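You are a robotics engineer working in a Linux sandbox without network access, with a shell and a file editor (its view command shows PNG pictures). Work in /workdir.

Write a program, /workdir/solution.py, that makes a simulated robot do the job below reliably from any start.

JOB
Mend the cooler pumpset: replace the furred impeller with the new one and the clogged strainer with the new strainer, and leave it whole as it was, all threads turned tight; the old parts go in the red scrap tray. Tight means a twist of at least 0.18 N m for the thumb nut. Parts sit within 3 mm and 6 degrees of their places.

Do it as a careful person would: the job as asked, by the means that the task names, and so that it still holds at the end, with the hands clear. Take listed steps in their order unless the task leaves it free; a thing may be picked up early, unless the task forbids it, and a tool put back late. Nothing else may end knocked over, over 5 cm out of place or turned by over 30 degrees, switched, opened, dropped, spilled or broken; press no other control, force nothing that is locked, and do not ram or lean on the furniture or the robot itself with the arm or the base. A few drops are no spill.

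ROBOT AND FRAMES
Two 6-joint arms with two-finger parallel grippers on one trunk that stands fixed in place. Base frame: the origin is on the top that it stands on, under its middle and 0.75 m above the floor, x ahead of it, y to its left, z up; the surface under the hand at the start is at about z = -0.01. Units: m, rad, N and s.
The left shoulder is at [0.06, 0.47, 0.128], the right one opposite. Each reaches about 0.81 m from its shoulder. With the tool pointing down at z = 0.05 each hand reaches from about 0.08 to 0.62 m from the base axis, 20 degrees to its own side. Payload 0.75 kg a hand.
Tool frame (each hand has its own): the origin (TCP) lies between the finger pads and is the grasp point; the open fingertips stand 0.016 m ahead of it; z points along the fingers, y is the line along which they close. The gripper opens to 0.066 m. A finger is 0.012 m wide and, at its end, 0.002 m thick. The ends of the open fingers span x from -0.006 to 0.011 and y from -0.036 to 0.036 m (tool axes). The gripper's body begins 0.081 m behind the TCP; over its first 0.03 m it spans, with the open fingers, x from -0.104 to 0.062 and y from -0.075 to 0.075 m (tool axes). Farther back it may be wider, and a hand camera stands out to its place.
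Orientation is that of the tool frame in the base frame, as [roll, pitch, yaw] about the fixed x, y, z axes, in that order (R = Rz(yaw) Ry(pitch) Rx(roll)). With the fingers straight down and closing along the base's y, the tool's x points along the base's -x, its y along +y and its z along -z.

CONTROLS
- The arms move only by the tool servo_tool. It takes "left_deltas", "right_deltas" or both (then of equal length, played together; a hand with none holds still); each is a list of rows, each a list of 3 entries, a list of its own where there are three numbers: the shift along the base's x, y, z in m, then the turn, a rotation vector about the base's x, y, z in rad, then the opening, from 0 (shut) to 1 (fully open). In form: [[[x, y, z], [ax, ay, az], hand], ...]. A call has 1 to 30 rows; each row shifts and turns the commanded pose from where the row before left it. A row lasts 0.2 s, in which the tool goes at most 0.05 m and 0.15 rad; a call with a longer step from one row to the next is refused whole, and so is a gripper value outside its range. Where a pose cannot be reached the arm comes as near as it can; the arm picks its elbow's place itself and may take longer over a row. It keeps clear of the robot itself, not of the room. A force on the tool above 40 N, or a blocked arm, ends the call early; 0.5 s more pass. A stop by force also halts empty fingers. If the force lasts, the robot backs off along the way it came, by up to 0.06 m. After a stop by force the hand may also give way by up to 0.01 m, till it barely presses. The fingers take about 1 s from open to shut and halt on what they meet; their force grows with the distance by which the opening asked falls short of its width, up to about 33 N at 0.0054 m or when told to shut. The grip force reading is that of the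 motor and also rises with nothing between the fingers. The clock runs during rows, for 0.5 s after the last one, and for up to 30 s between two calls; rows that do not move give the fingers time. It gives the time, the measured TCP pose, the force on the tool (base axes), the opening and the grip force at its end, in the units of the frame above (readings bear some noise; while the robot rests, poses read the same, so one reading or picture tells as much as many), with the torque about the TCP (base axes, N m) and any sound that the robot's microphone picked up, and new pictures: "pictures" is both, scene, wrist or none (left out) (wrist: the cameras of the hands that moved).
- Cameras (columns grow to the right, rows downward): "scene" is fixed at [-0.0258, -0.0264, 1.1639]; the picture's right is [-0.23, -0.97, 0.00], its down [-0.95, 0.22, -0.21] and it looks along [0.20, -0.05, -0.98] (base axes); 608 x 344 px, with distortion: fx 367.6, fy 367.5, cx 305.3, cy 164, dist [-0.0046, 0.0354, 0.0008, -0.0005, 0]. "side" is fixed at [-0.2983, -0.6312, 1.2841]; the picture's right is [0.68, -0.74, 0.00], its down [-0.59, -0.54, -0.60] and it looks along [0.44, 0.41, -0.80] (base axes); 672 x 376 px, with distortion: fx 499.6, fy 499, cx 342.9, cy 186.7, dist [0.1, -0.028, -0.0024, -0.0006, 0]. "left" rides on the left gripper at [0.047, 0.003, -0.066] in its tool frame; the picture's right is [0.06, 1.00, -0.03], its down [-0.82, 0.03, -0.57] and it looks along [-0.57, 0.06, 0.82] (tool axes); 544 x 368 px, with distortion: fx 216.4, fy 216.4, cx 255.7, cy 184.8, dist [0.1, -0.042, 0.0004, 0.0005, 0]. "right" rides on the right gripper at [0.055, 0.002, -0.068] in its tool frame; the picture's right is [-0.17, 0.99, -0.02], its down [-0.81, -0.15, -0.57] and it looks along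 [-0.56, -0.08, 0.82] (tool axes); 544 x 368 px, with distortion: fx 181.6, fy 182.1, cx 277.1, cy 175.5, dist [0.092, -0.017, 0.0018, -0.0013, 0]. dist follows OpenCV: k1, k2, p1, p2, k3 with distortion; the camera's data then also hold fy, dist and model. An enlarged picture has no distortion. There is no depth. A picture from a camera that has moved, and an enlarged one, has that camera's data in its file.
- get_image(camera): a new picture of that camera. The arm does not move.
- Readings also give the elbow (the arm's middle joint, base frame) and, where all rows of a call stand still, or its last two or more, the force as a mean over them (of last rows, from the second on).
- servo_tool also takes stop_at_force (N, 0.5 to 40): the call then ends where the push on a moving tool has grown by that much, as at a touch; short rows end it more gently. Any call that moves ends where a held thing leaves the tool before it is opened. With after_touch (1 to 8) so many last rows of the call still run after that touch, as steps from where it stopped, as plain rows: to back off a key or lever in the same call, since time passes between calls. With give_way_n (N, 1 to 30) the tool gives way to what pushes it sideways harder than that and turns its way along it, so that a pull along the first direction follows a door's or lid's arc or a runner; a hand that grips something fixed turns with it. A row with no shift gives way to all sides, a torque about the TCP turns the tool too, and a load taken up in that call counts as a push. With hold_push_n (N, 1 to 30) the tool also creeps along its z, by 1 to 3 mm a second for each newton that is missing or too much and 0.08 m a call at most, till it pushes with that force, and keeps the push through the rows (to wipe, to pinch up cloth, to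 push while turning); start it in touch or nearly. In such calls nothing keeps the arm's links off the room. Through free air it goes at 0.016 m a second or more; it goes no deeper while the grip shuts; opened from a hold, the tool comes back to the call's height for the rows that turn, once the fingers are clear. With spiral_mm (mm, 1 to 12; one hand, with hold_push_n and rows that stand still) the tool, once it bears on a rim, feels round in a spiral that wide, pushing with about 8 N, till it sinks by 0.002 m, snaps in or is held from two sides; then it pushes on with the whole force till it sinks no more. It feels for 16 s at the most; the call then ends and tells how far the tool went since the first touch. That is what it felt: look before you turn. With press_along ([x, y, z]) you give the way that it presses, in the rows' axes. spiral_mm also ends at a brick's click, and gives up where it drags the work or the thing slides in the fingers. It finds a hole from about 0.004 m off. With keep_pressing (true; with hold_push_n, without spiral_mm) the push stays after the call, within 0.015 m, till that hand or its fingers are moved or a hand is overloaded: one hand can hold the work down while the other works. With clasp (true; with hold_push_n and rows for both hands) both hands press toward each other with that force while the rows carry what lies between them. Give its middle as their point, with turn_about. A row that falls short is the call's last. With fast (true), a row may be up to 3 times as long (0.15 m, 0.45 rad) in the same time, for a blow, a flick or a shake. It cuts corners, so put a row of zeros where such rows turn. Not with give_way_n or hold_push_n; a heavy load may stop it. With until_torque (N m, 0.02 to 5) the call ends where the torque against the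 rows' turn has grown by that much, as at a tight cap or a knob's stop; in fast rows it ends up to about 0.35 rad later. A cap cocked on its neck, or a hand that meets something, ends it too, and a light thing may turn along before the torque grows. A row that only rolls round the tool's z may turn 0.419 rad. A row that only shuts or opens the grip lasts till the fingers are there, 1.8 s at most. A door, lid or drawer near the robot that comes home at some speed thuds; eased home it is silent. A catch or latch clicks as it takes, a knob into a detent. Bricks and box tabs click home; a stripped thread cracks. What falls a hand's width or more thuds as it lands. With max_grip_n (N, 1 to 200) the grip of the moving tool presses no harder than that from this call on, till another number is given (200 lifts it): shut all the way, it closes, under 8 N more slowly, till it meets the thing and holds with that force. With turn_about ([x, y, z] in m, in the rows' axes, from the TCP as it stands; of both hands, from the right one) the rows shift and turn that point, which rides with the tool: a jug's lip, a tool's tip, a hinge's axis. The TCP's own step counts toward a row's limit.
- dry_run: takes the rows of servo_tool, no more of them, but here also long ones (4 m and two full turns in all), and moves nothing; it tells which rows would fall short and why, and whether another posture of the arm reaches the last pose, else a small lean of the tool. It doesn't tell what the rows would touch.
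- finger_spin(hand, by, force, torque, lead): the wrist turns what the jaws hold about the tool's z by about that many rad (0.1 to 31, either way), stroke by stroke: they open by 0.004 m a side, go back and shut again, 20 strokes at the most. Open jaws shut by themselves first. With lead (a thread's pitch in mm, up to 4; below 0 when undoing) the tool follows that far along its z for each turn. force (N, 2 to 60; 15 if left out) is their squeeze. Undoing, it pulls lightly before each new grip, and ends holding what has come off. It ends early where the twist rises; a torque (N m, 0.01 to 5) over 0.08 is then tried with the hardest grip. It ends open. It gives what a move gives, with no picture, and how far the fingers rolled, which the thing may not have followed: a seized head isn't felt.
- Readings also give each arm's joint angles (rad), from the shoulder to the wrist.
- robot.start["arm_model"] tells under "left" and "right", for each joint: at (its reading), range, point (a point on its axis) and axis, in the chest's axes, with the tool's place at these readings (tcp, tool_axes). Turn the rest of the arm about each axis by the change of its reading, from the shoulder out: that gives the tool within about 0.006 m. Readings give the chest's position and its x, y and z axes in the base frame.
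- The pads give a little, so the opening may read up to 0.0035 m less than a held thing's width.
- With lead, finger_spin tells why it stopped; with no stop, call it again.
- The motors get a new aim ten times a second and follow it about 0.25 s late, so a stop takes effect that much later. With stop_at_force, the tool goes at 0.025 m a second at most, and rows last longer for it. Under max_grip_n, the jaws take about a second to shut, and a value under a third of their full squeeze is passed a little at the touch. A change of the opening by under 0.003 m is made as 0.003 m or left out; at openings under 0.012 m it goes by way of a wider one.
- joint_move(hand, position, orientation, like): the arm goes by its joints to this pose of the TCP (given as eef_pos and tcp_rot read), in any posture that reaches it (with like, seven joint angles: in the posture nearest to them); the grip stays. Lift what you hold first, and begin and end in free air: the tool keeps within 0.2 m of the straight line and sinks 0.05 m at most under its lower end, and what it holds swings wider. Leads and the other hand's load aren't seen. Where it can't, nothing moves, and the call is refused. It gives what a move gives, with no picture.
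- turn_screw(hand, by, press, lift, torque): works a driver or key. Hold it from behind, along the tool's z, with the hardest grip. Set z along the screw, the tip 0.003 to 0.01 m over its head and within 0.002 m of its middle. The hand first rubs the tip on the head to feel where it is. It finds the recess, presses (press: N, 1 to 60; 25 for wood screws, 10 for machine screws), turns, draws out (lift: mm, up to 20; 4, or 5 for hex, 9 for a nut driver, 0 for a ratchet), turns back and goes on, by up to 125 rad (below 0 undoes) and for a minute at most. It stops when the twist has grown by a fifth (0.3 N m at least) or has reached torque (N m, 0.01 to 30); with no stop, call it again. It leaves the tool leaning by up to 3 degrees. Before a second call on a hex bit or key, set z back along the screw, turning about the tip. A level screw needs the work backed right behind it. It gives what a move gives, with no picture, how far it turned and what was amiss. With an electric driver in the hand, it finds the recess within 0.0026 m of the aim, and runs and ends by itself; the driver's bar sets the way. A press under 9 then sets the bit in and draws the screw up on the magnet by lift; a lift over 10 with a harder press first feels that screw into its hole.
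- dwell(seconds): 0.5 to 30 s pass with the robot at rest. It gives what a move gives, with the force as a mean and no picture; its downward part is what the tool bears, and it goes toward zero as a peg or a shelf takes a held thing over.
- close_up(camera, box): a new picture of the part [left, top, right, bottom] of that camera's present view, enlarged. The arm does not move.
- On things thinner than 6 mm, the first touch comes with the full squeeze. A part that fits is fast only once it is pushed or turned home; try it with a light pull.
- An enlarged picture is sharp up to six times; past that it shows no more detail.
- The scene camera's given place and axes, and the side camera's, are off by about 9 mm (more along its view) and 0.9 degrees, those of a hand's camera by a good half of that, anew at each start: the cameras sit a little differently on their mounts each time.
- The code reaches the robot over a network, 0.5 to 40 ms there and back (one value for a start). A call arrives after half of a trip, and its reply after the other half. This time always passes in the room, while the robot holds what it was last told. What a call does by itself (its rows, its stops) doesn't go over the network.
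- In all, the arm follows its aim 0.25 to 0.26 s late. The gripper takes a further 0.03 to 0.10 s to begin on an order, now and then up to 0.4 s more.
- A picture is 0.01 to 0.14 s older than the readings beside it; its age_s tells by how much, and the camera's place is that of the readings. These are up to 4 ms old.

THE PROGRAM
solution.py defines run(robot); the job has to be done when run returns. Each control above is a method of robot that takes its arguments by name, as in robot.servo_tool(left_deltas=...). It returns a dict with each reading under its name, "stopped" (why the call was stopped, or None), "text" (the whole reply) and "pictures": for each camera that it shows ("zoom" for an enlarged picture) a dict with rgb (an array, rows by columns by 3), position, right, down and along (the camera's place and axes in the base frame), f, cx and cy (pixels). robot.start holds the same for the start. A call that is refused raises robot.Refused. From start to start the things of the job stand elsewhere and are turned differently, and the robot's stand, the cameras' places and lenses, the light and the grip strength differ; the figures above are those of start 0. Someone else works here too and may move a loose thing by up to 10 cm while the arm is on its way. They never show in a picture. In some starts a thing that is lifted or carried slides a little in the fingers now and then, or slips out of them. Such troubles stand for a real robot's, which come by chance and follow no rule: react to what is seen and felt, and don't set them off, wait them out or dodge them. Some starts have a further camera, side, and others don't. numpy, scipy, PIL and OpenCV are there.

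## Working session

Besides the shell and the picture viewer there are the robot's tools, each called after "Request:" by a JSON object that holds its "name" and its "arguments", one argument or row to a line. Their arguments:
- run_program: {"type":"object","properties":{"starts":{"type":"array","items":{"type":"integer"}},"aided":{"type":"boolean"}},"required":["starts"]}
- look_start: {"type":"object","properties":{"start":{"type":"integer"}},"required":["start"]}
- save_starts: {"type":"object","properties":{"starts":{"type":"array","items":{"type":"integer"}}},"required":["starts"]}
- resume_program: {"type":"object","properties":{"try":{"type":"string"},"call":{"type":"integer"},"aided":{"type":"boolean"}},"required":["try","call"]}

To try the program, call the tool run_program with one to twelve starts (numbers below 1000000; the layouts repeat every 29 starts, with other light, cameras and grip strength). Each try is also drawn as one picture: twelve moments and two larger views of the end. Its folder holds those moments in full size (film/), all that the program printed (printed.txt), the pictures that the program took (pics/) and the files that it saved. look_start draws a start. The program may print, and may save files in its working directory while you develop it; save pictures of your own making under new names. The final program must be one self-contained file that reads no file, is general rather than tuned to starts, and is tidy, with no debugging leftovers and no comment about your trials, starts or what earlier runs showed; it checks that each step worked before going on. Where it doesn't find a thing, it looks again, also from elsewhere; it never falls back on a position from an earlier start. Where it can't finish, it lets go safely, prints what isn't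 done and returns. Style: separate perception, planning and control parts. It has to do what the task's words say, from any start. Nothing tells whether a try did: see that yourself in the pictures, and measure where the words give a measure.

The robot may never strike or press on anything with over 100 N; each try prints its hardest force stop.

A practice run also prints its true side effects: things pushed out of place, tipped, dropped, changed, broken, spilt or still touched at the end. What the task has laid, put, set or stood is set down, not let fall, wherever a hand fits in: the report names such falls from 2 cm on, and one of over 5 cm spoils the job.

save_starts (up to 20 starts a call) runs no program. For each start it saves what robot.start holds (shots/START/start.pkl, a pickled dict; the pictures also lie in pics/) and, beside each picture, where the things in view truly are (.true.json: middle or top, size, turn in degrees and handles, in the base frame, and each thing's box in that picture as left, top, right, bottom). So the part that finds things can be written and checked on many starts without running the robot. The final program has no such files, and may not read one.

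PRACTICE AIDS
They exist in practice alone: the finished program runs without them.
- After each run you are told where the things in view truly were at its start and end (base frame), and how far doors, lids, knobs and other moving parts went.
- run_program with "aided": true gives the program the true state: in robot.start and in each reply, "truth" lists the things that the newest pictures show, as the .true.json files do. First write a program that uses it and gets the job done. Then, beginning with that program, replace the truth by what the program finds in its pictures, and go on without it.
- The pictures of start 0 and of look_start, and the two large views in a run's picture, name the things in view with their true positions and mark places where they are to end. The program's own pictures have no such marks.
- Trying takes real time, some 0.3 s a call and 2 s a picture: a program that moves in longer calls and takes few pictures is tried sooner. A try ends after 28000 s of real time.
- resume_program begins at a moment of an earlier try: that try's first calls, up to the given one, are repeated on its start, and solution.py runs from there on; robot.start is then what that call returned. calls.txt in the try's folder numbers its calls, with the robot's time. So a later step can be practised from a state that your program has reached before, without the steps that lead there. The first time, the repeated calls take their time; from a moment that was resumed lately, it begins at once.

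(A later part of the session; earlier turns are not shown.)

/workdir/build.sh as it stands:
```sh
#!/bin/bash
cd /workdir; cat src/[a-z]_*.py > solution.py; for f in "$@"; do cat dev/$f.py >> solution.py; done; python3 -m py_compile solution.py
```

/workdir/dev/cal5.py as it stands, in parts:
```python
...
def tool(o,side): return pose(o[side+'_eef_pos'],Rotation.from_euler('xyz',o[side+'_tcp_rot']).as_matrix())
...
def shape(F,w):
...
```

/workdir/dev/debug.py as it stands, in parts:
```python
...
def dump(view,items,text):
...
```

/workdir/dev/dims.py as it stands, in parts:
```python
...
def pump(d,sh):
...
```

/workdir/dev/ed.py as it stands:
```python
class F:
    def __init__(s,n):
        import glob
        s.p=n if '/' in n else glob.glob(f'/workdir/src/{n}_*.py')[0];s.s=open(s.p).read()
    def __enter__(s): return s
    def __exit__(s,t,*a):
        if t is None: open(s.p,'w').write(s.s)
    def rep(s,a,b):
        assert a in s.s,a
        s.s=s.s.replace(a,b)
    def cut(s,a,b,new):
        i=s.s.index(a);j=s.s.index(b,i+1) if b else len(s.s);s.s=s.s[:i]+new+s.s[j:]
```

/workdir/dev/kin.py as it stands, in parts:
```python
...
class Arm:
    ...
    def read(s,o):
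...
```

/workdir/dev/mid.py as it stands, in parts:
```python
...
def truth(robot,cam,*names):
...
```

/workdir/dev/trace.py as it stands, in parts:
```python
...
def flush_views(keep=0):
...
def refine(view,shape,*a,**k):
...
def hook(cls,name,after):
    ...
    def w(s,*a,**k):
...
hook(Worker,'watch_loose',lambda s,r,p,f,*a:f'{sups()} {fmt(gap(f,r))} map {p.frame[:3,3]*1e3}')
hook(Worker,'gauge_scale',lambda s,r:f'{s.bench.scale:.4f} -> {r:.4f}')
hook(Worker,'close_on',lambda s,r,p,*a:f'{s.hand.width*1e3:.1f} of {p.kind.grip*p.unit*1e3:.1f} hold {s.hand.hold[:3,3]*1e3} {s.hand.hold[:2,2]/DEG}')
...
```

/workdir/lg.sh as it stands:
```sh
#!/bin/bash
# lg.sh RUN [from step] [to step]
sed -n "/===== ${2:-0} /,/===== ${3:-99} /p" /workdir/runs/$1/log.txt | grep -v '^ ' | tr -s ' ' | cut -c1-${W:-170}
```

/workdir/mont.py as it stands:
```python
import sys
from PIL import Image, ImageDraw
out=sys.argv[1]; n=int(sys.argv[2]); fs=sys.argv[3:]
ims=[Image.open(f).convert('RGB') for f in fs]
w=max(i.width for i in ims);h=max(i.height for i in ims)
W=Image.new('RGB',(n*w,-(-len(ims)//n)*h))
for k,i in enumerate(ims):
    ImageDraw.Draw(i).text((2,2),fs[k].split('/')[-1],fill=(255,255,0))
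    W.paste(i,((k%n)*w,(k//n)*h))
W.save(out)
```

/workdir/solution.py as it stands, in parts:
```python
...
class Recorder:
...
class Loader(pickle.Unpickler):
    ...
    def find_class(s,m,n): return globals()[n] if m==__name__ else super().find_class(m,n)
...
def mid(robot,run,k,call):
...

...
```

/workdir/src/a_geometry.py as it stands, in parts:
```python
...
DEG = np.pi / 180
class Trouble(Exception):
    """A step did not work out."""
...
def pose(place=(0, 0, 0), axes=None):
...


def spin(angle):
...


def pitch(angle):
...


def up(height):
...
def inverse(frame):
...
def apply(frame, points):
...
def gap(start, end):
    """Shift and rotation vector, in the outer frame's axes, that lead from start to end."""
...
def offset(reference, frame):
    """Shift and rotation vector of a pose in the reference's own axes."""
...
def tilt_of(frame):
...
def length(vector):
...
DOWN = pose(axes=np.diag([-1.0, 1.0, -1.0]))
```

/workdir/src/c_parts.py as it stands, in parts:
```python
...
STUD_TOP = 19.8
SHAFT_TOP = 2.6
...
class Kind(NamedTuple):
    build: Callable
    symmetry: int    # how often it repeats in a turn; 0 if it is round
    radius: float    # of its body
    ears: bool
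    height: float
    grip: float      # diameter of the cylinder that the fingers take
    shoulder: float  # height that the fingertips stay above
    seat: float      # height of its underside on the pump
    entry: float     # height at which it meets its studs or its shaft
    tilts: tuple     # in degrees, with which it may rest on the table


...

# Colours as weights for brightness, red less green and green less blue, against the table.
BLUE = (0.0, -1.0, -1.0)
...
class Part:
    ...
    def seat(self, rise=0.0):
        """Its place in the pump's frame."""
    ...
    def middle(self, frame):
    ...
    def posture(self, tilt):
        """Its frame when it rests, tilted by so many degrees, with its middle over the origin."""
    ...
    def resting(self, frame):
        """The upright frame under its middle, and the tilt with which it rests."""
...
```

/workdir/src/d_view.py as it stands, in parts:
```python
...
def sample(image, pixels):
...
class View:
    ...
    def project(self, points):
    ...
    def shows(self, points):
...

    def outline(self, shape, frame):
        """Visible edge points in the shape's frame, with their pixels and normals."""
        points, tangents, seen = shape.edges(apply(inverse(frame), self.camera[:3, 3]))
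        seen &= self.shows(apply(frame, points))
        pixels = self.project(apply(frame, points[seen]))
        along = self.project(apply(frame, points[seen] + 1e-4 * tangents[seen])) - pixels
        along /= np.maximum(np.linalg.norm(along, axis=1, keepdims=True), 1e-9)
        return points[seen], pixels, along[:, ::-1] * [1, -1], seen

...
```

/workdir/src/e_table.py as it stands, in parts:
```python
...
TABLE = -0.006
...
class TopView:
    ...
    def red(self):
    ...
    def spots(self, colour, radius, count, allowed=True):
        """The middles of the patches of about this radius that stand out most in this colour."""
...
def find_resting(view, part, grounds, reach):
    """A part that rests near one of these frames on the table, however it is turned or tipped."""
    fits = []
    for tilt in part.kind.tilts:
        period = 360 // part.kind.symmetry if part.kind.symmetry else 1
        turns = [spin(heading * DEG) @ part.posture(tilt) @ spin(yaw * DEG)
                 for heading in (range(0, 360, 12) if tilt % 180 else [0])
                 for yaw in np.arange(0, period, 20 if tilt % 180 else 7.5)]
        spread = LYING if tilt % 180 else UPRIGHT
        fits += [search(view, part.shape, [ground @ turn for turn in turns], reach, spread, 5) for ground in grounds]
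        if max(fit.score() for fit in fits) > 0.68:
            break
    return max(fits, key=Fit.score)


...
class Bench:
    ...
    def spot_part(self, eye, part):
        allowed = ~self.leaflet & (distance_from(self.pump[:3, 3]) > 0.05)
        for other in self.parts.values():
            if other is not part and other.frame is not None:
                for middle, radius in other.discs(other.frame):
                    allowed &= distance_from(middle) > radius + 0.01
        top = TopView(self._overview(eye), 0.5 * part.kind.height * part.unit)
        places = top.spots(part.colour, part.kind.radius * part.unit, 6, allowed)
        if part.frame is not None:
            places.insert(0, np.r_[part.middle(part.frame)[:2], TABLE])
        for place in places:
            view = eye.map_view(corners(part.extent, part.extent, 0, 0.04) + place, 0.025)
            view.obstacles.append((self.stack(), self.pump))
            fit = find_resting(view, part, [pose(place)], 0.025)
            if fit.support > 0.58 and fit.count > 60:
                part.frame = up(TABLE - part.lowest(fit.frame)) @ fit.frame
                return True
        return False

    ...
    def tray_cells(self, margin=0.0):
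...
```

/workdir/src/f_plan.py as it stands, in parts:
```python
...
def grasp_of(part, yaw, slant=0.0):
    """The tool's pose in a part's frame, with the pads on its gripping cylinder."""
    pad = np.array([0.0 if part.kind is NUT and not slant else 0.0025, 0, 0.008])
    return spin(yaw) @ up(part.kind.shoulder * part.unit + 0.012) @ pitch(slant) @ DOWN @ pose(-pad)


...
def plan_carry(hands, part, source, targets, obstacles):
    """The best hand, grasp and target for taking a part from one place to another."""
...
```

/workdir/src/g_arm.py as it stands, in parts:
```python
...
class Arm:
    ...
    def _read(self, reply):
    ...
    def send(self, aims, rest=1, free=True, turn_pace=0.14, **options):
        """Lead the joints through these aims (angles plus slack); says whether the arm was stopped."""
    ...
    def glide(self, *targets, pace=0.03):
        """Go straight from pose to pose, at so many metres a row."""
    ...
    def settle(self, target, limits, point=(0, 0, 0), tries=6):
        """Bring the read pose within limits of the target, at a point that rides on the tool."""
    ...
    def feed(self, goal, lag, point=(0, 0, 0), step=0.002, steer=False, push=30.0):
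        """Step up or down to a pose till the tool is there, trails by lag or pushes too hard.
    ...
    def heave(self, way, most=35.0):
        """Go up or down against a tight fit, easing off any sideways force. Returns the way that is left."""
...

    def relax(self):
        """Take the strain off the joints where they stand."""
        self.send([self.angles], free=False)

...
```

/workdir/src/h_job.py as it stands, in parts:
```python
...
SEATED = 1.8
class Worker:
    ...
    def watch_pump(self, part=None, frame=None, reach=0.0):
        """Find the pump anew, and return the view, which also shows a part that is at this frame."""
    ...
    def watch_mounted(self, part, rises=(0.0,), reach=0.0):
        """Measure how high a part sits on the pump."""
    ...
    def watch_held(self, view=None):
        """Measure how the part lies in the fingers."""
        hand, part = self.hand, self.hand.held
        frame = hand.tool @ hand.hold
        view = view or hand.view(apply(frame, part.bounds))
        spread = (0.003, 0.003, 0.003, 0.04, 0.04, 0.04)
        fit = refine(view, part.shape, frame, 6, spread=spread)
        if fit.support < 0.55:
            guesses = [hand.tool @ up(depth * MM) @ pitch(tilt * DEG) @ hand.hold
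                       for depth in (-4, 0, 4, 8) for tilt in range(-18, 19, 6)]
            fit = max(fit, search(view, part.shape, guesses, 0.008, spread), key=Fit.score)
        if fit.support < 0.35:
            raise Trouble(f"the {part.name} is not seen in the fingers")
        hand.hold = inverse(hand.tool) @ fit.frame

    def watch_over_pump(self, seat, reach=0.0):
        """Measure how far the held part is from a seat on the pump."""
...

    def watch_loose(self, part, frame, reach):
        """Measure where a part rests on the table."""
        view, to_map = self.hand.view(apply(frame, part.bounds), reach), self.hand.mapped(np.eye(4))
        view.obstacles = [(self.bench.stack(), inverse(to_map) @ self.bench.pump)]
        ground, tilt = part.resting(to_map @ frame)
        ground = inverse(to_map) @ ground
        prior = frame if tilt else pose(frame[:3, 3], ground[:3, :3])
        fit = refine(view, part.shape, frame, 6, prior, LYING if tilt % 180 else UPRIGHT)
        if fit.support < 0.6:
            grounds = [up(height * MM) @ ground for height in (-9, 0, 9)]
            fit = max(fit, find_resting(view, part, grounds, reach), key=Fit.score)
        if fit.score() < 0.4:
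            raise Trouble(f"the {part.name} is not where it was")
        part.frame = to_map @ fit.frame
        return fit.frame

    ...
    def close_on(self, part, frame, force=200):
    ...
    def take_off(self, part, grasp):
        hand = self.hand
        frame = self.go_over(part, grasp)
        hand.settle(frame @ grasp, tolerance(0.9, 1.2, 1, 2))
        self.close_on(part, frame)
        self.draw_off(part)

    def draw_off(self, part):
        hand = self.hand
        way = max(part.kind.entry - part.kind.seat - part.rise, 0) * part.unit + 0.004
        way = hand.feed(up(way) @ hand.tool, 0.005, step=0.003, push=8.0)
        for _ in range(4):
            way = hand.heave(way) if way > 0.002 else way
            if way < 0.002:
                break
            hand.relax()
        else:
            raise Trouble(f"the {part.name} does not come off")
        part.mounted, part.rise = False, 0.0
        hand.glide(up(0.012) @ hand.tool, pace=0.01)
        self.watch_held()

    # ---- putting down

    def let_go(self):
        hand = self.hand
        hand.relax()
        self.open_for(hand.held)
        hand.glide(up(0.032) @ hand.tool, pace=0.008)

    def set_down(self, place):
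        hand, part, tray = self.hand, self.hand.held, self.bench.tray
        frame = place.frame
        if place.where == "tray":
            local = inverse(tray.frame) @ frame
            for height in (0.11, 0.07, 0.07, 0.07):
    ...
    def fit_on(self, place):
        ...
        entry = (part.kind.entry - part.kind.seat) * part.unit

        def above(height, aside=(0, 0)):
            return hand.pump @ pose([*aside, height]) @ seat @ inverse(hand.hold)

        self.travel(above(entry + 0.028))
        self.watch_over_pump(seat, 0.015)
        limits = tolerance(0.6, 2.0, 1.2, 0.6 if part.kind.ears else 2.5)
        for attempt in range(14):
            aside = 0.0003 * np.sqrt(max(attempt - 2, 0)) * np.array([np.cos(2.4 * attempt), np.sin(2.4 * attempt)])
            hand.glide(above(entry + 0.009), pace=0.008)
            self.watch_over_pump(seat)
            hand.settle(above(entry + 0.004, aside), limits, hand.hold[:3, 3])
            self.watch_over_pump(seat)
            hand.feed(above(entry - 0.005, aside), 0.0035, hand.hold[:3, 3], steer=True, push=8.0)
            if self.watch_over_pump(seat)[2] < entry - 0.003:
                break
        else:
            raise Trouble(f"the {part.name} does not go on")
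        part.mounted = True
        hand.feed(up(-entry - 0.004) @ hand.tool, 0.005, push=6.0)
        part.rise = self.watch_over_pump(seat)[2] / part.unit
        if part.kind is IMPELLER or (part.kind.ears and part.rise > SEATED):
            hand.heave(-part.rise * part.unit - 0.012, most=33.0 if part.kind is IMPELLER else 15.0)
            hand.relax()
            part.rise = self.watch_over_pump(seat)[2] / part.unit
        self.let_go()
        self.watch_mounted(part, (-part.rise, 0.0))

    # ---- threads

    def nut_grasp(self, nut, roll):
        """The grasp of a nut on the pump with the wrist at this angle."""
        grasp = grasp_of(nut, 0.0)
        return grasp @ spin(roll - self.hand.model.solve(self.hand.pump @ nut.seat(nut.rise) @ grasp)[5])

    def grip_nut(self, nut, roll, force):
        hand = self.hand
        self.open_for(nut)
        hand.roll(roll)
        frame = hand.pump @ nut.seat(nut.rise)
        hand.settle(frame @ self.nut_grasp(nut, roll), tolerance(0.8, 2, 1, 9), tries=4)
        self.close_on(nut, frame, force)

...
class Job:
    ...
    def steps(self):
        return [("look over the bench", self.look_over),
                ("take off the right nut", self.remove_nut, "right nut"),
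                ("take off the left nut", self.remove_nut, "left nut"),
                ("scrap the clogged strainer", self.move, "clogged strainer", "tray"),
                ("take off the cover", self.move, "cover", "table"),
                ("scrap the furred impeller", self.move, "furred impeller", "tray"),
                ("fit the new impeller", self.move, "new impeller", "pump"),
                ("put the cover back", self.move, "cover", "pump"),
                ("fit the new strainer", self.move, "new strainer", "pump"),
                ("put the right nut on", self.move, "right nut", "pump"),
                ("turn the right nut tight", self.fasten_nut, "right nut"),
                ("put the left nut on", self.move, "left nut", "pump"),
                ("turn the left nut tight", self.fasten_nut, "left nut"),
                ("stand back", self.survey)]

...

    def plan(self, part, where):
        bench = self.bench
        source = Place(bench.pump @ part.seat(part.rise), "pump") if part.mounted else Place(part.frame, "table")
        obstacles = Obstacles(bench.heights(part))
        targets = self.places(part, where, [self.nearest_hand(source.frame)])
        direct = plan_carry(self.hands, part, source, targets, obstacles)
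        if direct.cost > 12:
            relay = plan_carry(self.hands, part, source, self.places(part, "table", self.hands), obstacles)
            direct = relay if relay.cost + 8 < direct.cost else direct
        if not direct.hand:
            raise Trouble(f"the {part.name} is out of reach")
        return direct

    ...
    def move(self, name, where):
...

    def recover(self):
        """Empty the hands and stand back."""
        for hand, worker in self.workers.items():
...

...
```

```bash
cd /workdir && cat > dev/exp6.py <<'E'
def run(robot):
    robot,job=mid(robot,'017_start8',3,277)
    h,o=job.hands;w=job.workers[h];p=job.bench.parts['clogged strainer'];h.opening=0;o.opening=o.width/.066
    try:
        def show(t):
            tr=truth(robot,'scene','cover','clogged');print(t,[a[1:] for a in tr],h.force,'%.2f'%h.effort[5],h.width);return tr
        def row(d,a=(0,0,0)):
            r=robot.servo_tool(left_deltas=[[list(map(float,d)),list(map(float,a)),0],[[0,0,0],[0,0,0],0]]);h._read(r);return r['stopped']
        T=h.tool.copy()
        h.feed(up(0.009)@T,0.006,step=0.002);show('lift')
        out=(h.tool[:3,3]-h.model.shoulder)*[1,1,0];out/=length(out);side=np.array([-out[1],out[0],0])
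        f0=h.force@side
        for i in range(20):
            s=row(side*0.003);print(h.force@side-f0,h.tool[:3,3]*1e3,s)
            if s or abs(h.force@side)>26: break
        show('side')
        for i in range(14):
            s=row([0,0,.0015]);show('up')
        h.send([],free=False)
    except Exception: print(traceback.format_exc()[-400:])
    finally: flush_views();pickle.dump(robot.trace,open('trace.pkl','wb'))
E
./build.sh debug trace mid exp6
```

```text
(no output)
```

Request:
{"name": "resume_program", "arguments": {
  "try": "017_start8",
  "call": 277,
  "aided": true
}}

```text
start 8: the program ran to its end; ended at 432 s after 53 calls; force stops 1, the hardest at 40 N; side effects: wp strainer old is still touched; picture: runs/021_start8/film.png
truly, at the start (base frame, m): new impeller middle [0.428, -0.045, 0.007], turned -128.0 degrees; pump cover middle [0.311, 0.053, 0.125], turned -83.0 degrees; new strainer middle [0.395, -0.255, 0.009], turned 138.0 degrees; thumb nut middle [0.305, 0.101, 0.148], turned 45.0 degrees; thumb nut middle [0.317, 0.004, 0.148], turned -55.0 degrees; clogged strainer middle [0.311, 0.053, 0.137], turned -83.0 degrees; red scrap tray top [0.246, 0.404, -0.003], turned -88.0 degrees; red scrap tray middle [0.246, 0.404, 0.007], turned -88.0 degrees; peg block middle [0.258, -0.34, 0.013], turned -94.0 degrees; cooler pumpset leaflet middle [0.64, -0.101, 0.136], turned -80.0 degrees
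truly, at the end (base frame, m): new impeller middle [0.428, -0.045, 0.007], turned -128.0 degrees; pump cover middle [0.312, 0.053, 0.125], turned -83.0 degrees; new strainer middle [0.395, -0.255, 0.009], turned 138.0 degrees; thumb nut middle [0.212, 0.213, 0.015], turned -50.0 degrees; thumb nut middle [0.142, -0.027, 0.015], turned 59.0 degrees; clogged strainer middle [0.314, 0.056, 0.167], turned -81.0 degrees; peg block middle [0.258, -0.34, 0.013], turned -94.0 degrees; cooler pumpset leaflet middle [0.64, -0.101, 0.136], turned -80.0 degrees; red scrap tray middle [0.246, 0.404, 0.007], turned -88.0 degrees
lift [([0.311, 0.053, 0.134], -83.0, 0), ([0.311, 0.053, 0.145], -83.0, 0)] [-5.6  9.1 -7.7] -0.00 0.0476
-0.7390882000064881 [315.7  56.6 159.4] None
-1.977500807223262 [315.8  56.6 159.4] None
-2.4689435276563665 [315.9  56.7 159.4] None
-5.1866849486185505 [316.   56.7 159.4] None
-7.448934841836238 [316.1  56.8 159.4] None
-8.181581872231087 [316.2  56.8 159.4] None
-10.11428259560598 [316.2  56.6 159.2] None
-12.335868747122072 [316.3  56.7 159.2] None
-13.496123008699847 [316.3  56.7 159.3] None
-14.814134478721165 [316.2  57.1 161.2] None
-16.23962910810859 [316.3  57.1 161.3] None
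-18.625125534246752 [316.4  57.1 161.3] None
-19.831908500271545 [316.5  57.2 161.4] None
-21.94755490367032 [317.   57.2 161.9] None
-22.425827181447037 [317.1  57.2 161.9] None
-24.319592783718985 [317.9  57.4 162.6] None
-25.24249097404868 [317.9  57.3 162.6] None
-26.514549946489197 [318.   57.3 162.7] None
side [([0.312, 0.053, 0.125], -83.0, 0), ([0.313, 0.054, 0.149], -82.0, 5)] [-33.1   3.2  -9. ] 1.04 0.048
up [([0.312, 0.053, 0.125], -83.0, 0), ([0.315, 0.055, 0.15], -80.0, 6)] [-33.4   4.3 -11.1] 1.01 0.0488
up [([0.312, 0.053, 0.125], -83.0, 0), ([0.315, 0.055, 0.152], -80.0, 8)] [-34.6   7.9 -11.5] 1.04 0.0488
up [([0.312, 0.053, 0.125], -83.0, 0), ([0.315, 0.056, 0.153], -80.0, 8)] [-35.9   9.9 -13.3] 0.99 0.0488
up [([0.312, 0.053, 0.125], -83.0, 0), ([0.315, 0.056, 0.154], -81.0, 9)] [-2.2  2.1 -1.8] -0.03 0.0488
up [([0.312, 0.053, 0.125], -83.0, 0), ([0.315, 0.056, 0.154], -81.0, 9)] [-2.2  3.8 -2.3] 0.05 0.0488
up [([0.312, 0.053, 0.125], -83.0, 0), ([0.314, 0.056, 0.154], -81.0, 9)] [-4.8  7.4 -5.6] -0.03 0.0488
up [([0.312, 0.053, 0.125], -83.0, 0), ([0.314, 0.056, 0.154], -81.0, 9)] [-5.6  9.9 -7.3] 0.00 0.0488
up [([0.312, 0.053, 0.125], -83.0, 0), ([0.314, 0.056, 0.158], -81.0, 9)] [-8.1 14.6 -7.7] 0.00 0.0488
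up [([0.312, 0.053, 0.125], -83.0, 0), ([0.314, 0.056, 0.159], -81.0, 9)] [-9.2 13.5 -7.3] 0.03 0.0488
up [([0.312, 0.053, 0.125], -83.0, 0), ([0.314, 0.056, 0.161], -81.0, 9)] [-9.8 14.  -7.6] 0.02 0.0488
up [([0.312, 0.053, 0.125], -83.0, 0), ([0.314, 0.056, 0.162], -81.0, 9)] [-9.2 13.7 -8.7] -0.02 0.0488
up [([0.312, 0.053, 0.125], -83.0, 0), ([0.314, 0.056, 0.164], -81.0, 9)] [-9.6 13.9 -8.9] 0.00 0.0488
up [([0.312, 0.053, 0.125], -83.0, 0), ([0.314, 0.055, 0.167], -81.0, 9)] [-10.3  15.9  -8. ] 0.00 0.0488
up [([0.312, 0.053, 0.125], -83.0, 0), ([0.314, 0.056, 0.167], -81.0, 9)] [-9.4 14.2 -7.6] 0.04 0.0488
```

```bash
cd /workdir && cat > dev/exp6.py <<'E'
def run(robot):
    robot,job=mid(robot,'017_start8',3,277)
    h,o=job.hands;w=job.workers[h];p=job.bench.parts['clogged strainer'];c=job.bench.parts['cover'];h.opening=0;o.opening=o.width/.066
    try:
        def show(t):
            tr=truth(robot,'scene','cover','clogged');print(t,[a[1:] for a in tr],h.force,'%.2f'%h.effort[5],h.width);return tr
        def row(d,a=(0,0,0)):
            r=robot.servo_tool(left_deltas=[[list(map(float,d)),list(map(float,a)),0],[[0,0,0],[0,0,0],0]]);h._read(r);return r['stopped']
        def look():
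            c.mounted=False
            v=w.watch_pump(p,h.tool@h.hold);w.watch_held(v);c.mounted=True
            F=h.tool@h.hold;v.obstacles.append((p.shape,F))
            for T in (h.pump@c.seat(),F@up(-p.kind.seat*p.unit)):
                f=refine(v,c.shape,T,0.8,spread=(0.0002,)*3+(0.003,)*3);print('cover',f.support,f.count);dump(v,[(c.shape,f.frame)],'')
        w.watch_pump(reach=0.015);h.held=p;h.hold=inverse(h.tool)@h.pump@p.seat()
        T=h.tool.copy()
        h.feed(up(0.009)@T,0.006,step=0.002);show('lift');look()
        side=(h.pump[:3,1])*[1,1,0]
        for i in range(20):
            s=row(side*0.002);tr=show('side')
            if s or abs(h.force@side)>30 or tr[0][1][2]<.128: break
        h.relax();h.send([],free=False);show('relaxed');look()
    except Exception: print(traceback.format_exc()[-400:])
    finally: flush_views();pickle.dump(robot.trace,open('trace.pkl','wb'))
E
./build.sh debug trace mid exp6
```

```text
(no output)
```

Request:
{"name": "resume_program", "arguments": {
  "try": "017_start8",
  "call": 277,
  "aided": true
}}

```text
start 8: the program ran to its end; ended at 408 s after 21 calls; force stops 0; side effects: wp strainer old is still touched; picture: runs/022_start8/film.png
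truly, at the start (base frame, m): new impeller middle [0.428, -0.045, 0.007], turned -128.0 degrees; pump cover middle [0.311, 0.053, 0.125], turned -83.0 degrees; new strainer middle [0.395, -0.255, 0.009], turned 138.0 degrees; thumb nut middle [0.305, 0.101, 0.148], turned 45.0 degrees; thumb nut middle [0.317, 0.004, 0.148], turned -55.0 degrees; clogged strainer middle [0.311, 0.053, 0.137], turned -83.0 degrees; red scrap tray top [0.246, 0.404, -0.003], turned -88.0 degrees; red scrap tray middle [0.246, 0.404, 0.007], turned -88.0 degrees; peg block middle [0.258, -0.34, 0.013], turned -94.0 degrees; cooler pumpset leaflet middle [0.64, -0.101, 0.136], turned -80.0 degrees
truly, at the end (base frame, m): new impeller middle [0.428, -0.045, 0.007], turned -128.0 degrees; pump cover middle [0.311, 0.054, 0.128], turned -83.0 degrees; new strainer middle [0.395, -0.255, 0.009], turned 138.0 degrees; thumb nut middle [0.212, 0.213, 0.015], turned -50.0 degrees; thumb nut middle [0.142, -0.027, 0.015], turned 59.0 degrees; clogged strainer middle [0.311, 0.054, 0.14], turned -83.0 degrees; peg block middle [0.258, -0.34, 0.013], turned -94.0 degrees; cooler pumpset leaflet middle [0.64, -0.101, 0.136], turned -80.0 degrees; red scrap tray middle [0.246, 0.404, 0.007], turned -88.0 degrees
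lift [([0.311, 0.053, 0.133], -83.0, 0), ([0.311, 0.053, 0.145], -83.0, 0)] [-5.7  9.3 -8.1] 0.03 0.0476
cover 0.8179168268685021 37
cover 0.0 0
side [([0.311, 0.053, 0.133], -83.0, 0), ([0.311, 0.053, 0.145], -83.0, 0)] [ 3.8 -6.6 -2. ] 0.02 0.0476
side [([0.311, 0.053, 0.132], -83.0, 0), ([0.311, 0.053, 0.144], -83.0, 0)] [ 12.3 -20.9   5.4] 0.00 0.0476
side [([0.311, 0.053, 0.131], -83.0, 0), ([0.311, 0.053, 0.143], -83.0, 0)] [ 12.6 -23.5   3.7] 0.08 0.0476
side [([0.311, 0.054, 0.13], -83.0, 1), ([0.311, 0.054, 0.142], -83.0, 0)] [ 15.3 -27.9   4.1] 0.05 0.0476
side [([0.311, 0.054, 0.13], -83.0, 1), ([0.311, 0.054, 0.142], -83.0, 1)] [ 17.5 -32.    2.9] 0.12 0.0476
relaxed [([0.311, 0.054, 0.128], -83.0, 3), ([0.311, 0.054, 0.14], -83.0, 3)] [ 15.2 -30.5   2.9] 0.16 0.0476
cover 0.0 0
cover 0.0 0
```

```bash
cd /workdir && ls runs/022_start8; python3 mont.py /tmp/m.png 2 runs/022_start8/v001.png runs/022_start8/v003.png
```

```text
calls.txt
film
film.png
log.txt
pics
printed.txt
solution.py
trace.pkl
v001.png
v002.png
v003.png
v004.png
v0278.jpg
v0284.jpg
v0298.jpg
```

View /tmp/m.png

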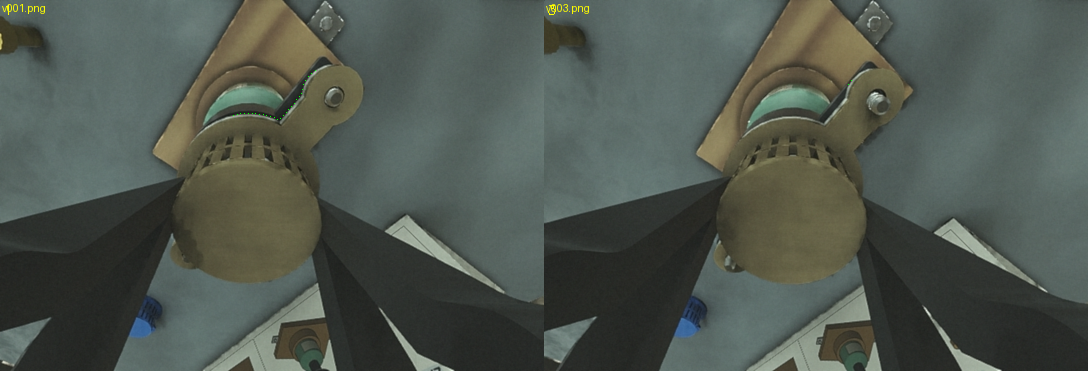

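```bash
cd /workdir && PYTHONPATH=dev python3 - <<'E'
from ed import F
with F('g') as f:
    f.rep('''    def relax(self):
''','''    def shove(self, force):
        """Push sideways, by the arm's swing, with up to this force, and ease off again."""
        start, lever = self.angles, length((self.tool[:3, 3] - self.model.shoulder)[:2])
        for swing in np.arange(1, 14) * 0.012 * np.sign(force):
            stopped = self.send([start + swing * np.array([1, 0, 0, 0, 0, 0.5])], rest=2, free=False)
            if stopped or self.effort[0] / (force * lever) > 1 or abs(self.angles[0] - start[0]) > 0.07:
                break
        self.send([start], rest=2, free=False)

    def relax(self):
''')
with F('d') as f:
    f.rep('''    def outline(self, shape, frame):
''','''    def brightness(self, points):
        """The median brightness of those points that it shows; zero if there are none."""
        shown = points[self.shows(points)]
        return float(np.median(sample(self.rgb, self.project(shown)).mean(1))) if len(shown) else 0.0

    def outline(self, shape, frame):
''')
with F('h') as f:
    f.rep('''        if fit.support < 0.55:
            guesses = [hand.tool @ up(depth''','''        if fit.support < 0.55 or length(gap(frame, fit.frame)[:3]) > 0.002:
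            guesses = [hand.tool @ up(depth''')
    f.rep('''    def watch_loose(self''','''    def cover_stays(self):
        """Whether the light cover, not the dark casing, shows below the strainer that is being lifted."""
        hand, strainer, cover = self.hand, self.hand.held, self.bench.parts["cover"]
        view = self.watch_pump(strainer, hand.tool @ hand.hold)
        self.watch_held(view)
        frame, outline = hand.tool @ hand.hold, cover.shape.samples[:, :3] * [1, 1, 0] * cover.unit
        strainer.rise = offset(hand.pump @ strainer.seat(), frame)[2] / strainer.unit
        view.obstacles = []
        basket = view.brightness(apply(frame @ up(STRAINER.height * cover.unit), 0.3 * outline))
        view.obstacles = [(strainer.shape, frame), (cover.shape, frame @ inverse(strainer.seat()))]
        return view.brightness(apply(hand.pump @ up(0.003), outline)) > 0.65 * basket

    def watch_loose(self''')
    f.cut('''        self.close_on(part, frame)
        self.draw_off(part)
''','''    # ---- putting down''','''        self.close_on(part, frame)
        if part.kind is STRAINER:
            self.part_from_cover(part)
        self.draw_off(part)

    def pull_up(self, way):
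        hand = self.hand
        way = hand.feed(up(way) @ hand.tool, 0.005, step=0.003, push=8.0)
        for _ in range(4):
            way = hand.heave(way) if way > 0.002 else way
            if way < 0.002:
                return
            hand.relax()
        raise Trouble(f"the {hand.held.name} does not come off")

    def part_from_cover(self, strainer):
        """Lift the strainer on its studs; if the cover clings to it, shove it against them till it lets go."""
        for rise, force in ((9, 26), (11, -28), (13, 30), (14.5, -30)):
            self.pull_up(max(rise - strainer.rise, 0.1) * strainer.unit)
            if self.cover_stays():
                return
            self.hand.shove(force)

    def draw_off(self, part):
        hand = self.hand
        self.pull_up(max(part.kind.entry - part.kind.seat - part.rise, 0) * part.unit + 0.004)
        part.mounted, part.rise = False, 0.0
        hand.glide(up(0.012) @ hand.tool, pace=0.01)
        self.watch_held()

''')
    f.cut('''        for attempt in range(14):
''','''    # ---- threads''','''        for attempt in range(14):
            aside = 0.0003 * np.sqrt(max(attempt - 2, 0)) * np.array([np.cos(2.4 * attempt), np.sin(2.4 * attempt)])
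            hand.glide(above(entry + 0.009), pace=0.008)
            self.watch_over_pump(seat)
            hand.settle(above(entry + 0.004, aside), limits, hand.hold[:3, 3])
            self.watch_over_pump(seat)
            hand.feed(above(entry - 0.005, aside), 0.0035, hand.hold[:3, 3], steer=True, push=8.0)
            depth = entry - self.watch_over_pump(seat)[2]
            if part.kind is IMPELLER and 0.001 < depth < 0.004:
                hand.heave(-0.006, most=26.0)
                depth = entry - self.watch_over_pump(seat)[2]
            if depth > (0.004 if part.kind is IMPELLER else 0.003):
                return self.press_home(part, seat)
            hand.relax()
            self.pull_up(0.006 + max(depth, 0))
            self.watch_over_pump(seat)
        raise Trouble(f"the {part.name} does not go on")

    def press_home(self, part, seat):
        """Push a part down its shaft or studs as far as it goes, and let go of it."""
        hand = self.hand
        part.mounted = True
        hand.feed(up(-0.024) @ hand.tool, 0.005, push=6.0)
        rise = part.rise = self.watch_over_pump(seat)[2] / part.unit
        for count, push in enumerate(part.kind.pushes):
            if rise > SEATED - 0.4 or (part.kind is IMPELLER and not count):
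                hand.heave(-rise * part.unit - 0.012, most=push)
                hand.relax()
                rise = part.rise = self.watch_over_pump(seat)[2] / part.unit
        self.let_go()
        self.watch_mounted(part, (-rise, 0.0))
        if 0 < part.rise - rise < 2.5:
            part.rise = rise

''')
with F('c') as f:
    f.cut('''    tilts: tuple ''','''# Colours as''','''    pushes: tuple    # in newtons, that are tried in turn to seat it
    tilts: tuple     # in degrees, with which it may rest on the table


NUT = Kind(add_nut, 0, 12.2, False, 46.3, 24.4, 25.5, 7.75, STUD_TOP, (), (0, 81, 180))
STRAINER = Kind(add_strainer, 2, 31.7, True, 32.9, 52.0, 10.0, 4.25, STUD_TOP, (15, 24), (0,))
COVER = Kind(add_cover, 2, 31.7, True, 17.7, 32.7, 3.8, 0.0, STUD_TOP, (15, 24), (0,))
IMPELLER = Kind(add_impeller, 6, 23.2, False, 29.4, 16.4, 12.5, -16.4, SHAFT_TOP, (31, 36, 38), (0, 90))

''')
with F('/workdir/dev/trace.py') as f:
    f.rep("hook(Worker,'gauge_scale'","hook(View,'brightness',lambda s,r,p:f'{r:.0f} n {s.shows(p).sum()}')\nhook(Arm,'shove',lambda s,r,*a:f'F {s.force}')\nArm.doubt=0.\nhook(Worker,'gauge_scale'")
E
cat > dev/exp6.py <<'E'
def run(robot):
    robot,job=mid(robot,'017_start8',3,277)
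    h,o=job.hands;w=job.workers[h];p=job.bench.parts['clogged strainer'];c=job.bench.parts['cover'];h.opening=0;o.opening=o.width/.066
    try:
        def show(t):
            tr=truth(robot,'scene','cover','clogged');print(t,[a[1:] for a in tr],h.force,h.effort,h.width);return tr
        w.watch_pump(reach=0.015);h.held=p;h.hold=inverse(h.tool)@h.pump@p.seat()
        snd=h.send
        def send(*a,**k):
            r=snd(*a,**k);show(traceback.extract_stack()[-2].name);return r
        h.send=send
        w.part_from_cover(p);h.send=snd;w.draw_off(p);show('end')
    except Exception: print(traceback.format_exc()[-400:])
    finally: flush_views();pickle.dump(robot.trace,open('trace.pkl','wb'))
E
./build.sh debug trace mid exp6
```

```text
(no output)
```

Request:
{"name": "resume_program", "arguments": {
  "try": "017_start8",
  "call": 277,
  "aided": true
}}

```text
start 8: the program ran to its end; ended at 417 s after 37 calls; force stops 0; side effects: wp strainer old is still touched; picture: runs/023_start8/film.png
truly, at the start (base frame, m): new impeller middle [0.428, -0.045, 0.007], turned -128.0 degrees; pump cover middle [0.311, 0.053, 0.125], turned -83.0 degrees; new strainer middle [0.395, -0.255, 0.009], turned 138.0 degrees; thumb nut middle [0.305, 0.101, 0.148], turned 45.0 degrees; thumb nut middle [0.317, 0.004, 0.148], turned -55.0 degrees; clogged strainer middle [0.311, 0.053, 0.137], turned -83.0 degrees; red scrap tray top [0.246, 0.404, -0.003], turned -88.0 degrees; red scrap tray middle [0.246, 0.404, 0.007], turned -88.0 degrees; peg block middle [0.258, -0.34, 0.013], turned -94.0 degrees; cooler pumpset leaflet middle [0.64, -0.101, 0.136], turned -80.0 degrees
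truly, at the end (base frame, m): new impeller middle [0.428, -0.045, 0.007], turned -128.0 degrees; pump cover middle [0.312, 0.053, 0.125], turned -83.0 degrees; new strainer middle [0.395, -0.255, 0.009], turned 138.0 degrees; thumb nut middle [0.212, 0.213, 0.015], turned -50.0 degrees; thumb nut middle [0.142, -0.027, 0.015], turned 59.0 degrees; furred impeller middle [0.311, 0.053, 0.115], turned -83.0 degrees; clogged strainer middle [0.314, 0.05, 0.182], turned -83.0 degrees; peg block middle [0.258, -0.34, 0.013], turned -94.0 degrees; cooler pumpset leaflet middle [0.64, -0.101, 0.136], turned -80.0 degrees; red scrap tray middle [0.246, 0.404, 0.007], turned -88.0 degrees
feed [([0.311, 0.053, 0.127], -83.0, 0), ([0.311, 0.053, 0.139], -83.0, 0)] [-4.5  5.6 -8.4] [ 0.48 -1.55 -1.85 -0.01  0.37 -0.  ] 0.0476
feed [([0.311, 0.053, 0.131], -83.0, 0), ([0.311, 0.053, 0.142], -83.0, 0)] [-5.6  8.8 -8.3] [ 0.08 -0.79 -1.9  -0.02  0.31  0.06] 0.0476
feed [([0.311, 0.053, 0.133], -83.0, 0), ([0.311, 0.053, 0.145], -83.0, 0)] [-4.6  8.5 -8.1] [-0.24 -0.8  -1.77 -0.05  0.34  0.03] 0.0476
shove [([0.312, 0.053, 0.133], -83.0, 0), ([0.312, 0.053, 0.145], -83.0, 0)] [-0.8 -2.7 -0.4] [ 1.08 -0.39 -0.06 -0.02 -0.35 -0.07] 0.0476
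shove [([0.312, 0.053, 0.133], -83.0, 1), ([0.312, 0.053, 0.145], -83.0, 1)] [-0.6 -7.8  0.2] [ 2.21 -1.11  0.17  0.   -0.34  0.04] 0.0476
shove [([0.312, 0.053, 0.133], -83.0, 2), ([0.312, 0.053, 0.145], -83.0, 1)] [-8.5 -1.3 -5.3] [ 3.8  -1.02 -1.02  0.04  0.2   0.08] 0.0476
shove [([0.312, 0.053, 0.133], -83.0, 2), ([0.312, 0.053, 0.145], -83.0, 1)] [-16.    6.4 -11. ] [ 4.87 -1.11 -2.54  0.1   0.48  0.13] 0.0476
shove [([0.312, 0.053, 0.133], -83.0, 3), ([0.313, 0.053, 0.145], -83.0, 2)] [-12.8  -6.7  -2.7] [ 6.87 -0.19 -0.14  0.09  0.28  0.19] 0.0476
shove [([0.312, 0.053, 0.132], -83.0, 6), ([0.313, 0.053, 0.146], -83.0, 2)] [-18.5  -1.4  -7.6] [ 7.8  -0.81 -1.64  0.12  0.32  0.23] 0.0476
shove [([0.312, 0.053, 0.13], -83.0, 10), ([0.313, 0.053, 0.146], -83.0, 3)] [-15.3 -10.7  -3.6] [ 8.92 -1.12 -0.44  0.13  0.24  0.22] 0.0476
shove [([0.312, 0.053, 0.13], -83.0, 10), ([0.313, 0.053, 0.146], -83.0, 3)] [-18.8 -12.2  -3.7] [10.63 -0.93 -0.39  0.21  0.33  0.35] 0.0476
shove [([0.312, 0.053, 0.13], -83.0, 10), ([0.313, 0.053, 0.146], -83.0, 3)] [-10.1 -28.9  10.2] [11.47  0.8   3.17  0.23 -0.44  0.37] 0.0476
shove [([0.312, 0.053, 0.13], -83.0, 10), ([0.313, 0.053, 0.146], -83.0, 3)] [-26.5  -8.1  -5.7] [12.65 -0.17 -1.07  0.26  0.32  0.42] 0.0476
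shove [([0.312, 0.053, 0.125], -83.0, 0), ([0.312, 0.052, 0.15], -83.0, 0)] [-9.6 17.  -8.9] [-0.32  1.12 -2.06  0.08  0.29  0.02] 0.0476
feed [([0.312, 0.053, 0.125], -83.0, 0), ([0.313, 0.051, 0.157], -83.0, 0)] [-7.9 13.2 -8.3] [-0.06  0.62 -1.68 -0.07  0.36  0.03] 0.0476
end [([0.312, 0.053, 0.125], -83.0, 0), ([0.314, 0.05, 0.182], -83.0, 1)] [-11.3  18.5  -9.7] [ 0.03  1.97 -1.56 -0.07  0.32  0.02] 0.0476
```

```bash
cd /workdir && grep -E 'bright|watch_held' runs/023_start8/log.txt | tr -s ' '
```

```text
[285 401] watch_held 0.75 0.68 hold [ 0.63 0.42 30.02] [ 0.58 -1.2 ] rel [-0.56 1.02 8.26] tilt [-1.29 0.17] yaw -0.1
[285 401] brightness 92 n 930
[285 401] brightness 43 n 6
[310 415] watch_held 0.81 0.68 hold [ 0.83 0.28 29.94] [ 0.09 -0.89] rel [ 0.97 -2.53 20.46] tilt [-1.05 0.31] yaw -0.2
[310 415] brightness 91 n 930
[310 415] brightness 132 n 132
[313 417] watch_held 0.67 hold [ 0.85 0.23 29.84] [ 0.12 -0.98] rel [ 2.03 -3.17 45.16] tilt [-1.38 0.94] yaw 0.0
```

```bash
cd /workdir && grep -n -A18 'def spot_part' runs/017_start2/solution.py | tail -9; grep -n -A8 'def find_standing' runs/017_start2/solution.py; for s in 2 4 7 12 13; do tail -3 runs/017_start$s/calls.txt | head -0; done; ls runs/017_start2 | grep -v jpg
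```

```text
740-            guess = pose(place, None if part.frame is None else part.frame[:3, :3])
741-            view = eye.map_view(corners(part.extent, part.extent, 0, 0.04) + place, 0.015)
742-            view.obstacles.append((self.stack(), self.pump))
743-            fit = find_standing(view, part, guess, 0.025)
744-            if fit.support > 0.58 and fit.count > 60:
745-                part.frame = fit.frame
746-                return True
747-        return False
748-
674:def find_standing(view, part, frame, reach):
675-    """A part that stands near a frame, however it is turned."""
676-    period = 360 // part.kind.symmetry if part.kind.symmetry else 0
677-    guesses = [frame @ spin(yaw * DEG) for yaw in np.arange(-period / 2, period / 2, 7.5)] or [frame]
678-    return search(view, part.shape, guesses, reach, UPRIGHT, keep=5)
679-
680-
681-class SceneCamera:
682-    def __init__(self, robot):
calls.txt
ck0.pkl
ck1.pkl
ck10.pkl
ck11.pkl
ck12.pkl
ck13.pkl
ck2.pkl
ck3.pkl
ck4.pkl
ck5.pkl
ck6.pkl
ck7.pkl
ck8.pkl
ck9.pkl
film
film.png
log.txt
pics
printed.txt
solution.py
trace.pkl
```

```bash
cd /workdir && PYTHONPATH=dev python3 - <<'E'
from ed import F
with F('e') as f:
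    f.rep("np.arange(0, period, 20 if","np.arange(-period / 2, period / 2, 20 if")
    f.rep('''        places = top.spots(part.colour, part.kind.radius * part.unit, 6, allowed)
        if part.frame is not None:
            places.insert(0, np.r_[part.middle(part.frame)[:2], TABLE])
''','''        allowed &= ~(top.red() & self.tray_cells(0.015))
        places, ground = top.spots(part.colour, part.kind.radius * part.unit, 6, allowed), np.eye(4)
        if part.frame is not None:
            ground = part.resting(part.frame)[0]
            places.insert(0, np.r_[ground[:2, 3], TABLE])
''')
    f.rep("find_resting(view, part, [pose(place)], 0.025)","find_resting(view, part, [pose(place, ground[:3, :3])], 0.025)")
with F('f') as f:
    f.rep('''    return spin(yaw) @ up(part.kind.shoulder * part.unit + 0.012) @ pitch(slant) @ DOWN @ pose(-pad)
''','''    height = part.kind.shoulder * part.unit + (0.012 if abs(slant) < np.pi / 2 else 0.008)
    return spin(yaw) @ up(height) @ pitch(slant) @ DOWN @ pose(-pad)
''')
with F('h') as f:
    f.rep("((9, 26), (11, -28), (13, 30), (14.5, -30))","((10, 26), (10, -28), (12, 31), (14, -31))")
    f.rep('''            relay = plan_carry(self.hands, part, source, self.places(part, "table", self.hands), obstacles)
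''','''            posture = part.posture(135 if tilt_of(source.frame) > 150 * DEG else 0)
            stops = [stop._replace(frame=stop.frame @ posture) for stop in self.places(part, "table", self.hands)]
            relay = plan_carry(self.hands, part, source, stops, obstacles)
''')
    f.rep('''    def plan(self, part, where):
''','''    def plan(self, part, where):
        """The next carry toward a goal: straight there, or to a stop from which a better grasp is had."""
''')
    f.rep('self.move, "clogged strainer", "tray")','self.scrap, "clogged strainer")')
    f.rep('self.move, "furred impeller", "tray")','self.scrap, "clogged strainer", "furred impeller")')
    f.rep('("stand back", self.survey)]','("see that the old parts lie in the tray", self.scrap, "clogged strainer", "furred impeller")]')
    f.rep('''    def recover(self):
''','''    def scrap(self, *names):
        for name in names:
            self.move(name, "tray")

    def recover(self):
''')
E
./build.sh debug trace; grep -E 'TROUBLE|=====' runs/017_start5/log.txt | tail -5; grep -E 'TROUBLE|=====' runs/017_start10/log.txt | tail -5; ls runs/017_start5/pics | tail -3
```

```text
[1045 1091] !! TROUBLE the right nut is out of reach ['<module>', 'run', 'attempt', 'move', 'plan']
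[1052 1096] !! TROUBLE the right nut is out of reach ['<module>', 'run', 'attempt', 'move', 'plan']
[1059 1101] !! TROUBLE the right nut is out of reach ['<module>', 'run', 'attempt', 'move', 'plan']
[1066 1106] !! TROUBLE the right nut is out of reach ['<module>', 'run', 'attempt', 'move', 'plan']
[1073 1111] !! TROUBLE the right nut is out of reach ['<module>', 'run', 'attempt', 'move', 'plan']
[1025 1149] !! TROUBLE the left nut is nowhere to be seen ['<module>', 'run', 'attempt', 'move', 'find']
[1407 1440] !! TROUBLE the left nut is nowhere to be seen ['<module>', 'run', 'attempt', 'move', 'find']
[1785 1726] !! TROUBLE the left nut is nowhere to be seen ['<module>', 'run', 'attempt', 'move', 'find']
[2165 2014] !! TROUBLE the left nut is nowhere to be seen ['<module>', 'run', 'attempt', 'move', 'find']
[2546 2307] !! TROUBLE the left nut is nowhere to be seen ['<module>', 'run', 'attempt', 'move', 'find']
998_zoom.png
999_zoom.json
999_zoom.png
```

```bash
cd /workdir && mkdir -p /tmp/w && cat > dev/off.py <<'E'
import os,json,sys
os.chdir('/tmp/w');exec(open('/workdir/solution.py').read())
class Fake:
    Refused=KeyError;start={}
def load(run,k):
    REC[0]=Recorder(Fake());job,n=Loader(open(f'/workdir/runs/{run}/ck{k}.pkl','rb')).load();REC[0].calls=n;return job,n
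Loader.find_class=lambda s,m,n: globals()[n] if not m.startswith(('numpy','builtins','scipy','copyreg','collections')) and n in globals() else (KeyError if n=='Refused' else pickle.Unpickler.find_class(s,m,n))
def pic(run,n):
    b=f'/workdir/runs/{run}/pics/{n:03d}_zoom';d=json.load(open(b+'.json'));d['rgb']=cv2.imread(b+'.png')[...,::-1];return d
E
cat > /tmp/t.py <<'E'
exec(open('/workdir/dev/off.py').read())
for run,k,name in (('017_start10',11,'left nut'),('017_start5',9,'right nut')):
    job,n=load(run,k);b=job.bench
    tr=pickle.load(open(f'/workdir/runs/{run}/trace.pkl','rb'))
    z=[c for c,nm,a,r in tr if nm=='close_up'];sc=[c for c,nm,a,r in tr if nm=='close_up' and a['camera']=='scene' and c>n]
    print(run,n,sc[:30],len(z),len(os.listdir(f'/workdir/runs/{run}/pics')))
E
python3 /tmp/t.py; W=150 ./lg.sh 017_start10 11 | head -12;  W=150 ./lg.sh 017_start5 9 | head -12
```

```text
017_start10 632 [634, 635, 636, 648, 649, 650, 651, 652, 653, 654, 655, 656, 823, 824, 825, 826, 827, 828, 829, 830, 831, 1017, 1018, 1019, 1020, 1021, 1022, 1023, 1024, 1025] 1764 3536
017_start5 922 [924, 925, 926, 936, 937, 938, 939, 940, 941, 942, 943, 944, 1044, 1045, 1050, 1051, 1052, 1057, 1058, 1059, 1064, 1065, 1066, 1071, 1072, 1073] 339 686
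[632 830] ===== 11 put the left nut on
[636 836] spot_part left nut True 0.71 [167.84 31.75 -2.65]
[636 836] plan left nut right cost 0.0 slant 0 to pump [ 0.31 -0.06] yaw -4
[639 845] watch_standing 0.67 [-2.05 -6.89 0.64 0.7 -0.93 7.3 ] map [172.81 24.42 -2.34]
[641 846] !! TROUBLE the left nut is not where it was ['run', 'attempt', 'move', 'pick_up', 'watch_standing']
[656 859] spot_part left nut False 0.79 [172.81 24.42 -2.34]
[666 869] spot_part left nut False 0.14 [172.81 24.42 -2.34]
[675 874] spot_part left nut False 0.21 [172.81 24.42 -2.34]
[682 879] spot_part left nut False 0.27 [172.81 24.42 -2.34]
[690 884] spot_part left nut False 0.15 [172.81 24.42 -2.34]
[701 902] spot_part left nut False 0.15 [172.81 24.42 -2.34]
[710 907] spot_part left nut False 0.20 [172.81 24.42 -2.34]
[922 980] ===== 9 put the right nut on
[926 986] spot_part right nut True 0.95 [ 234.75 -151.94 -6.4 ]
[926 986] plan right nut right cost 0.6 slant -12 to pump [ 0.34 -0.03] yaw 1
[929 995] !! TROUBLE the right nut is not where it was ['run', 'attempt', 'move', 'pick_up', 'watch_standing']
[944 1007] spot_part right nut False 0.36 [ 234.75 -151.94 -6.4 ]
[954 1016] spot_part right nut False 0.15 [ 234.75 -151.94 -6.4 ]
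[963 1021] spot_part right nut False 0.15 [ 234.75 -151.94 -6.4 ]
[972 1026] spot_part right nut False 0.20 [ 234.75 -151.94 -6.4 ]
[981 1032] spot_part right nut False 0.15 [ 234.75 -151.94 -6.4 ]
[992 1050] spot_part right nut False 0.14 [ 234.75 -151.94 -6.4 ]
[1001 1055] spot_part right nut False 0.11 [ 234.75 -151.94 -6.4 ]
[1010 1060] spot_part right nut False 0.20 [ 234.75 -151.94 -6.4 ]
```

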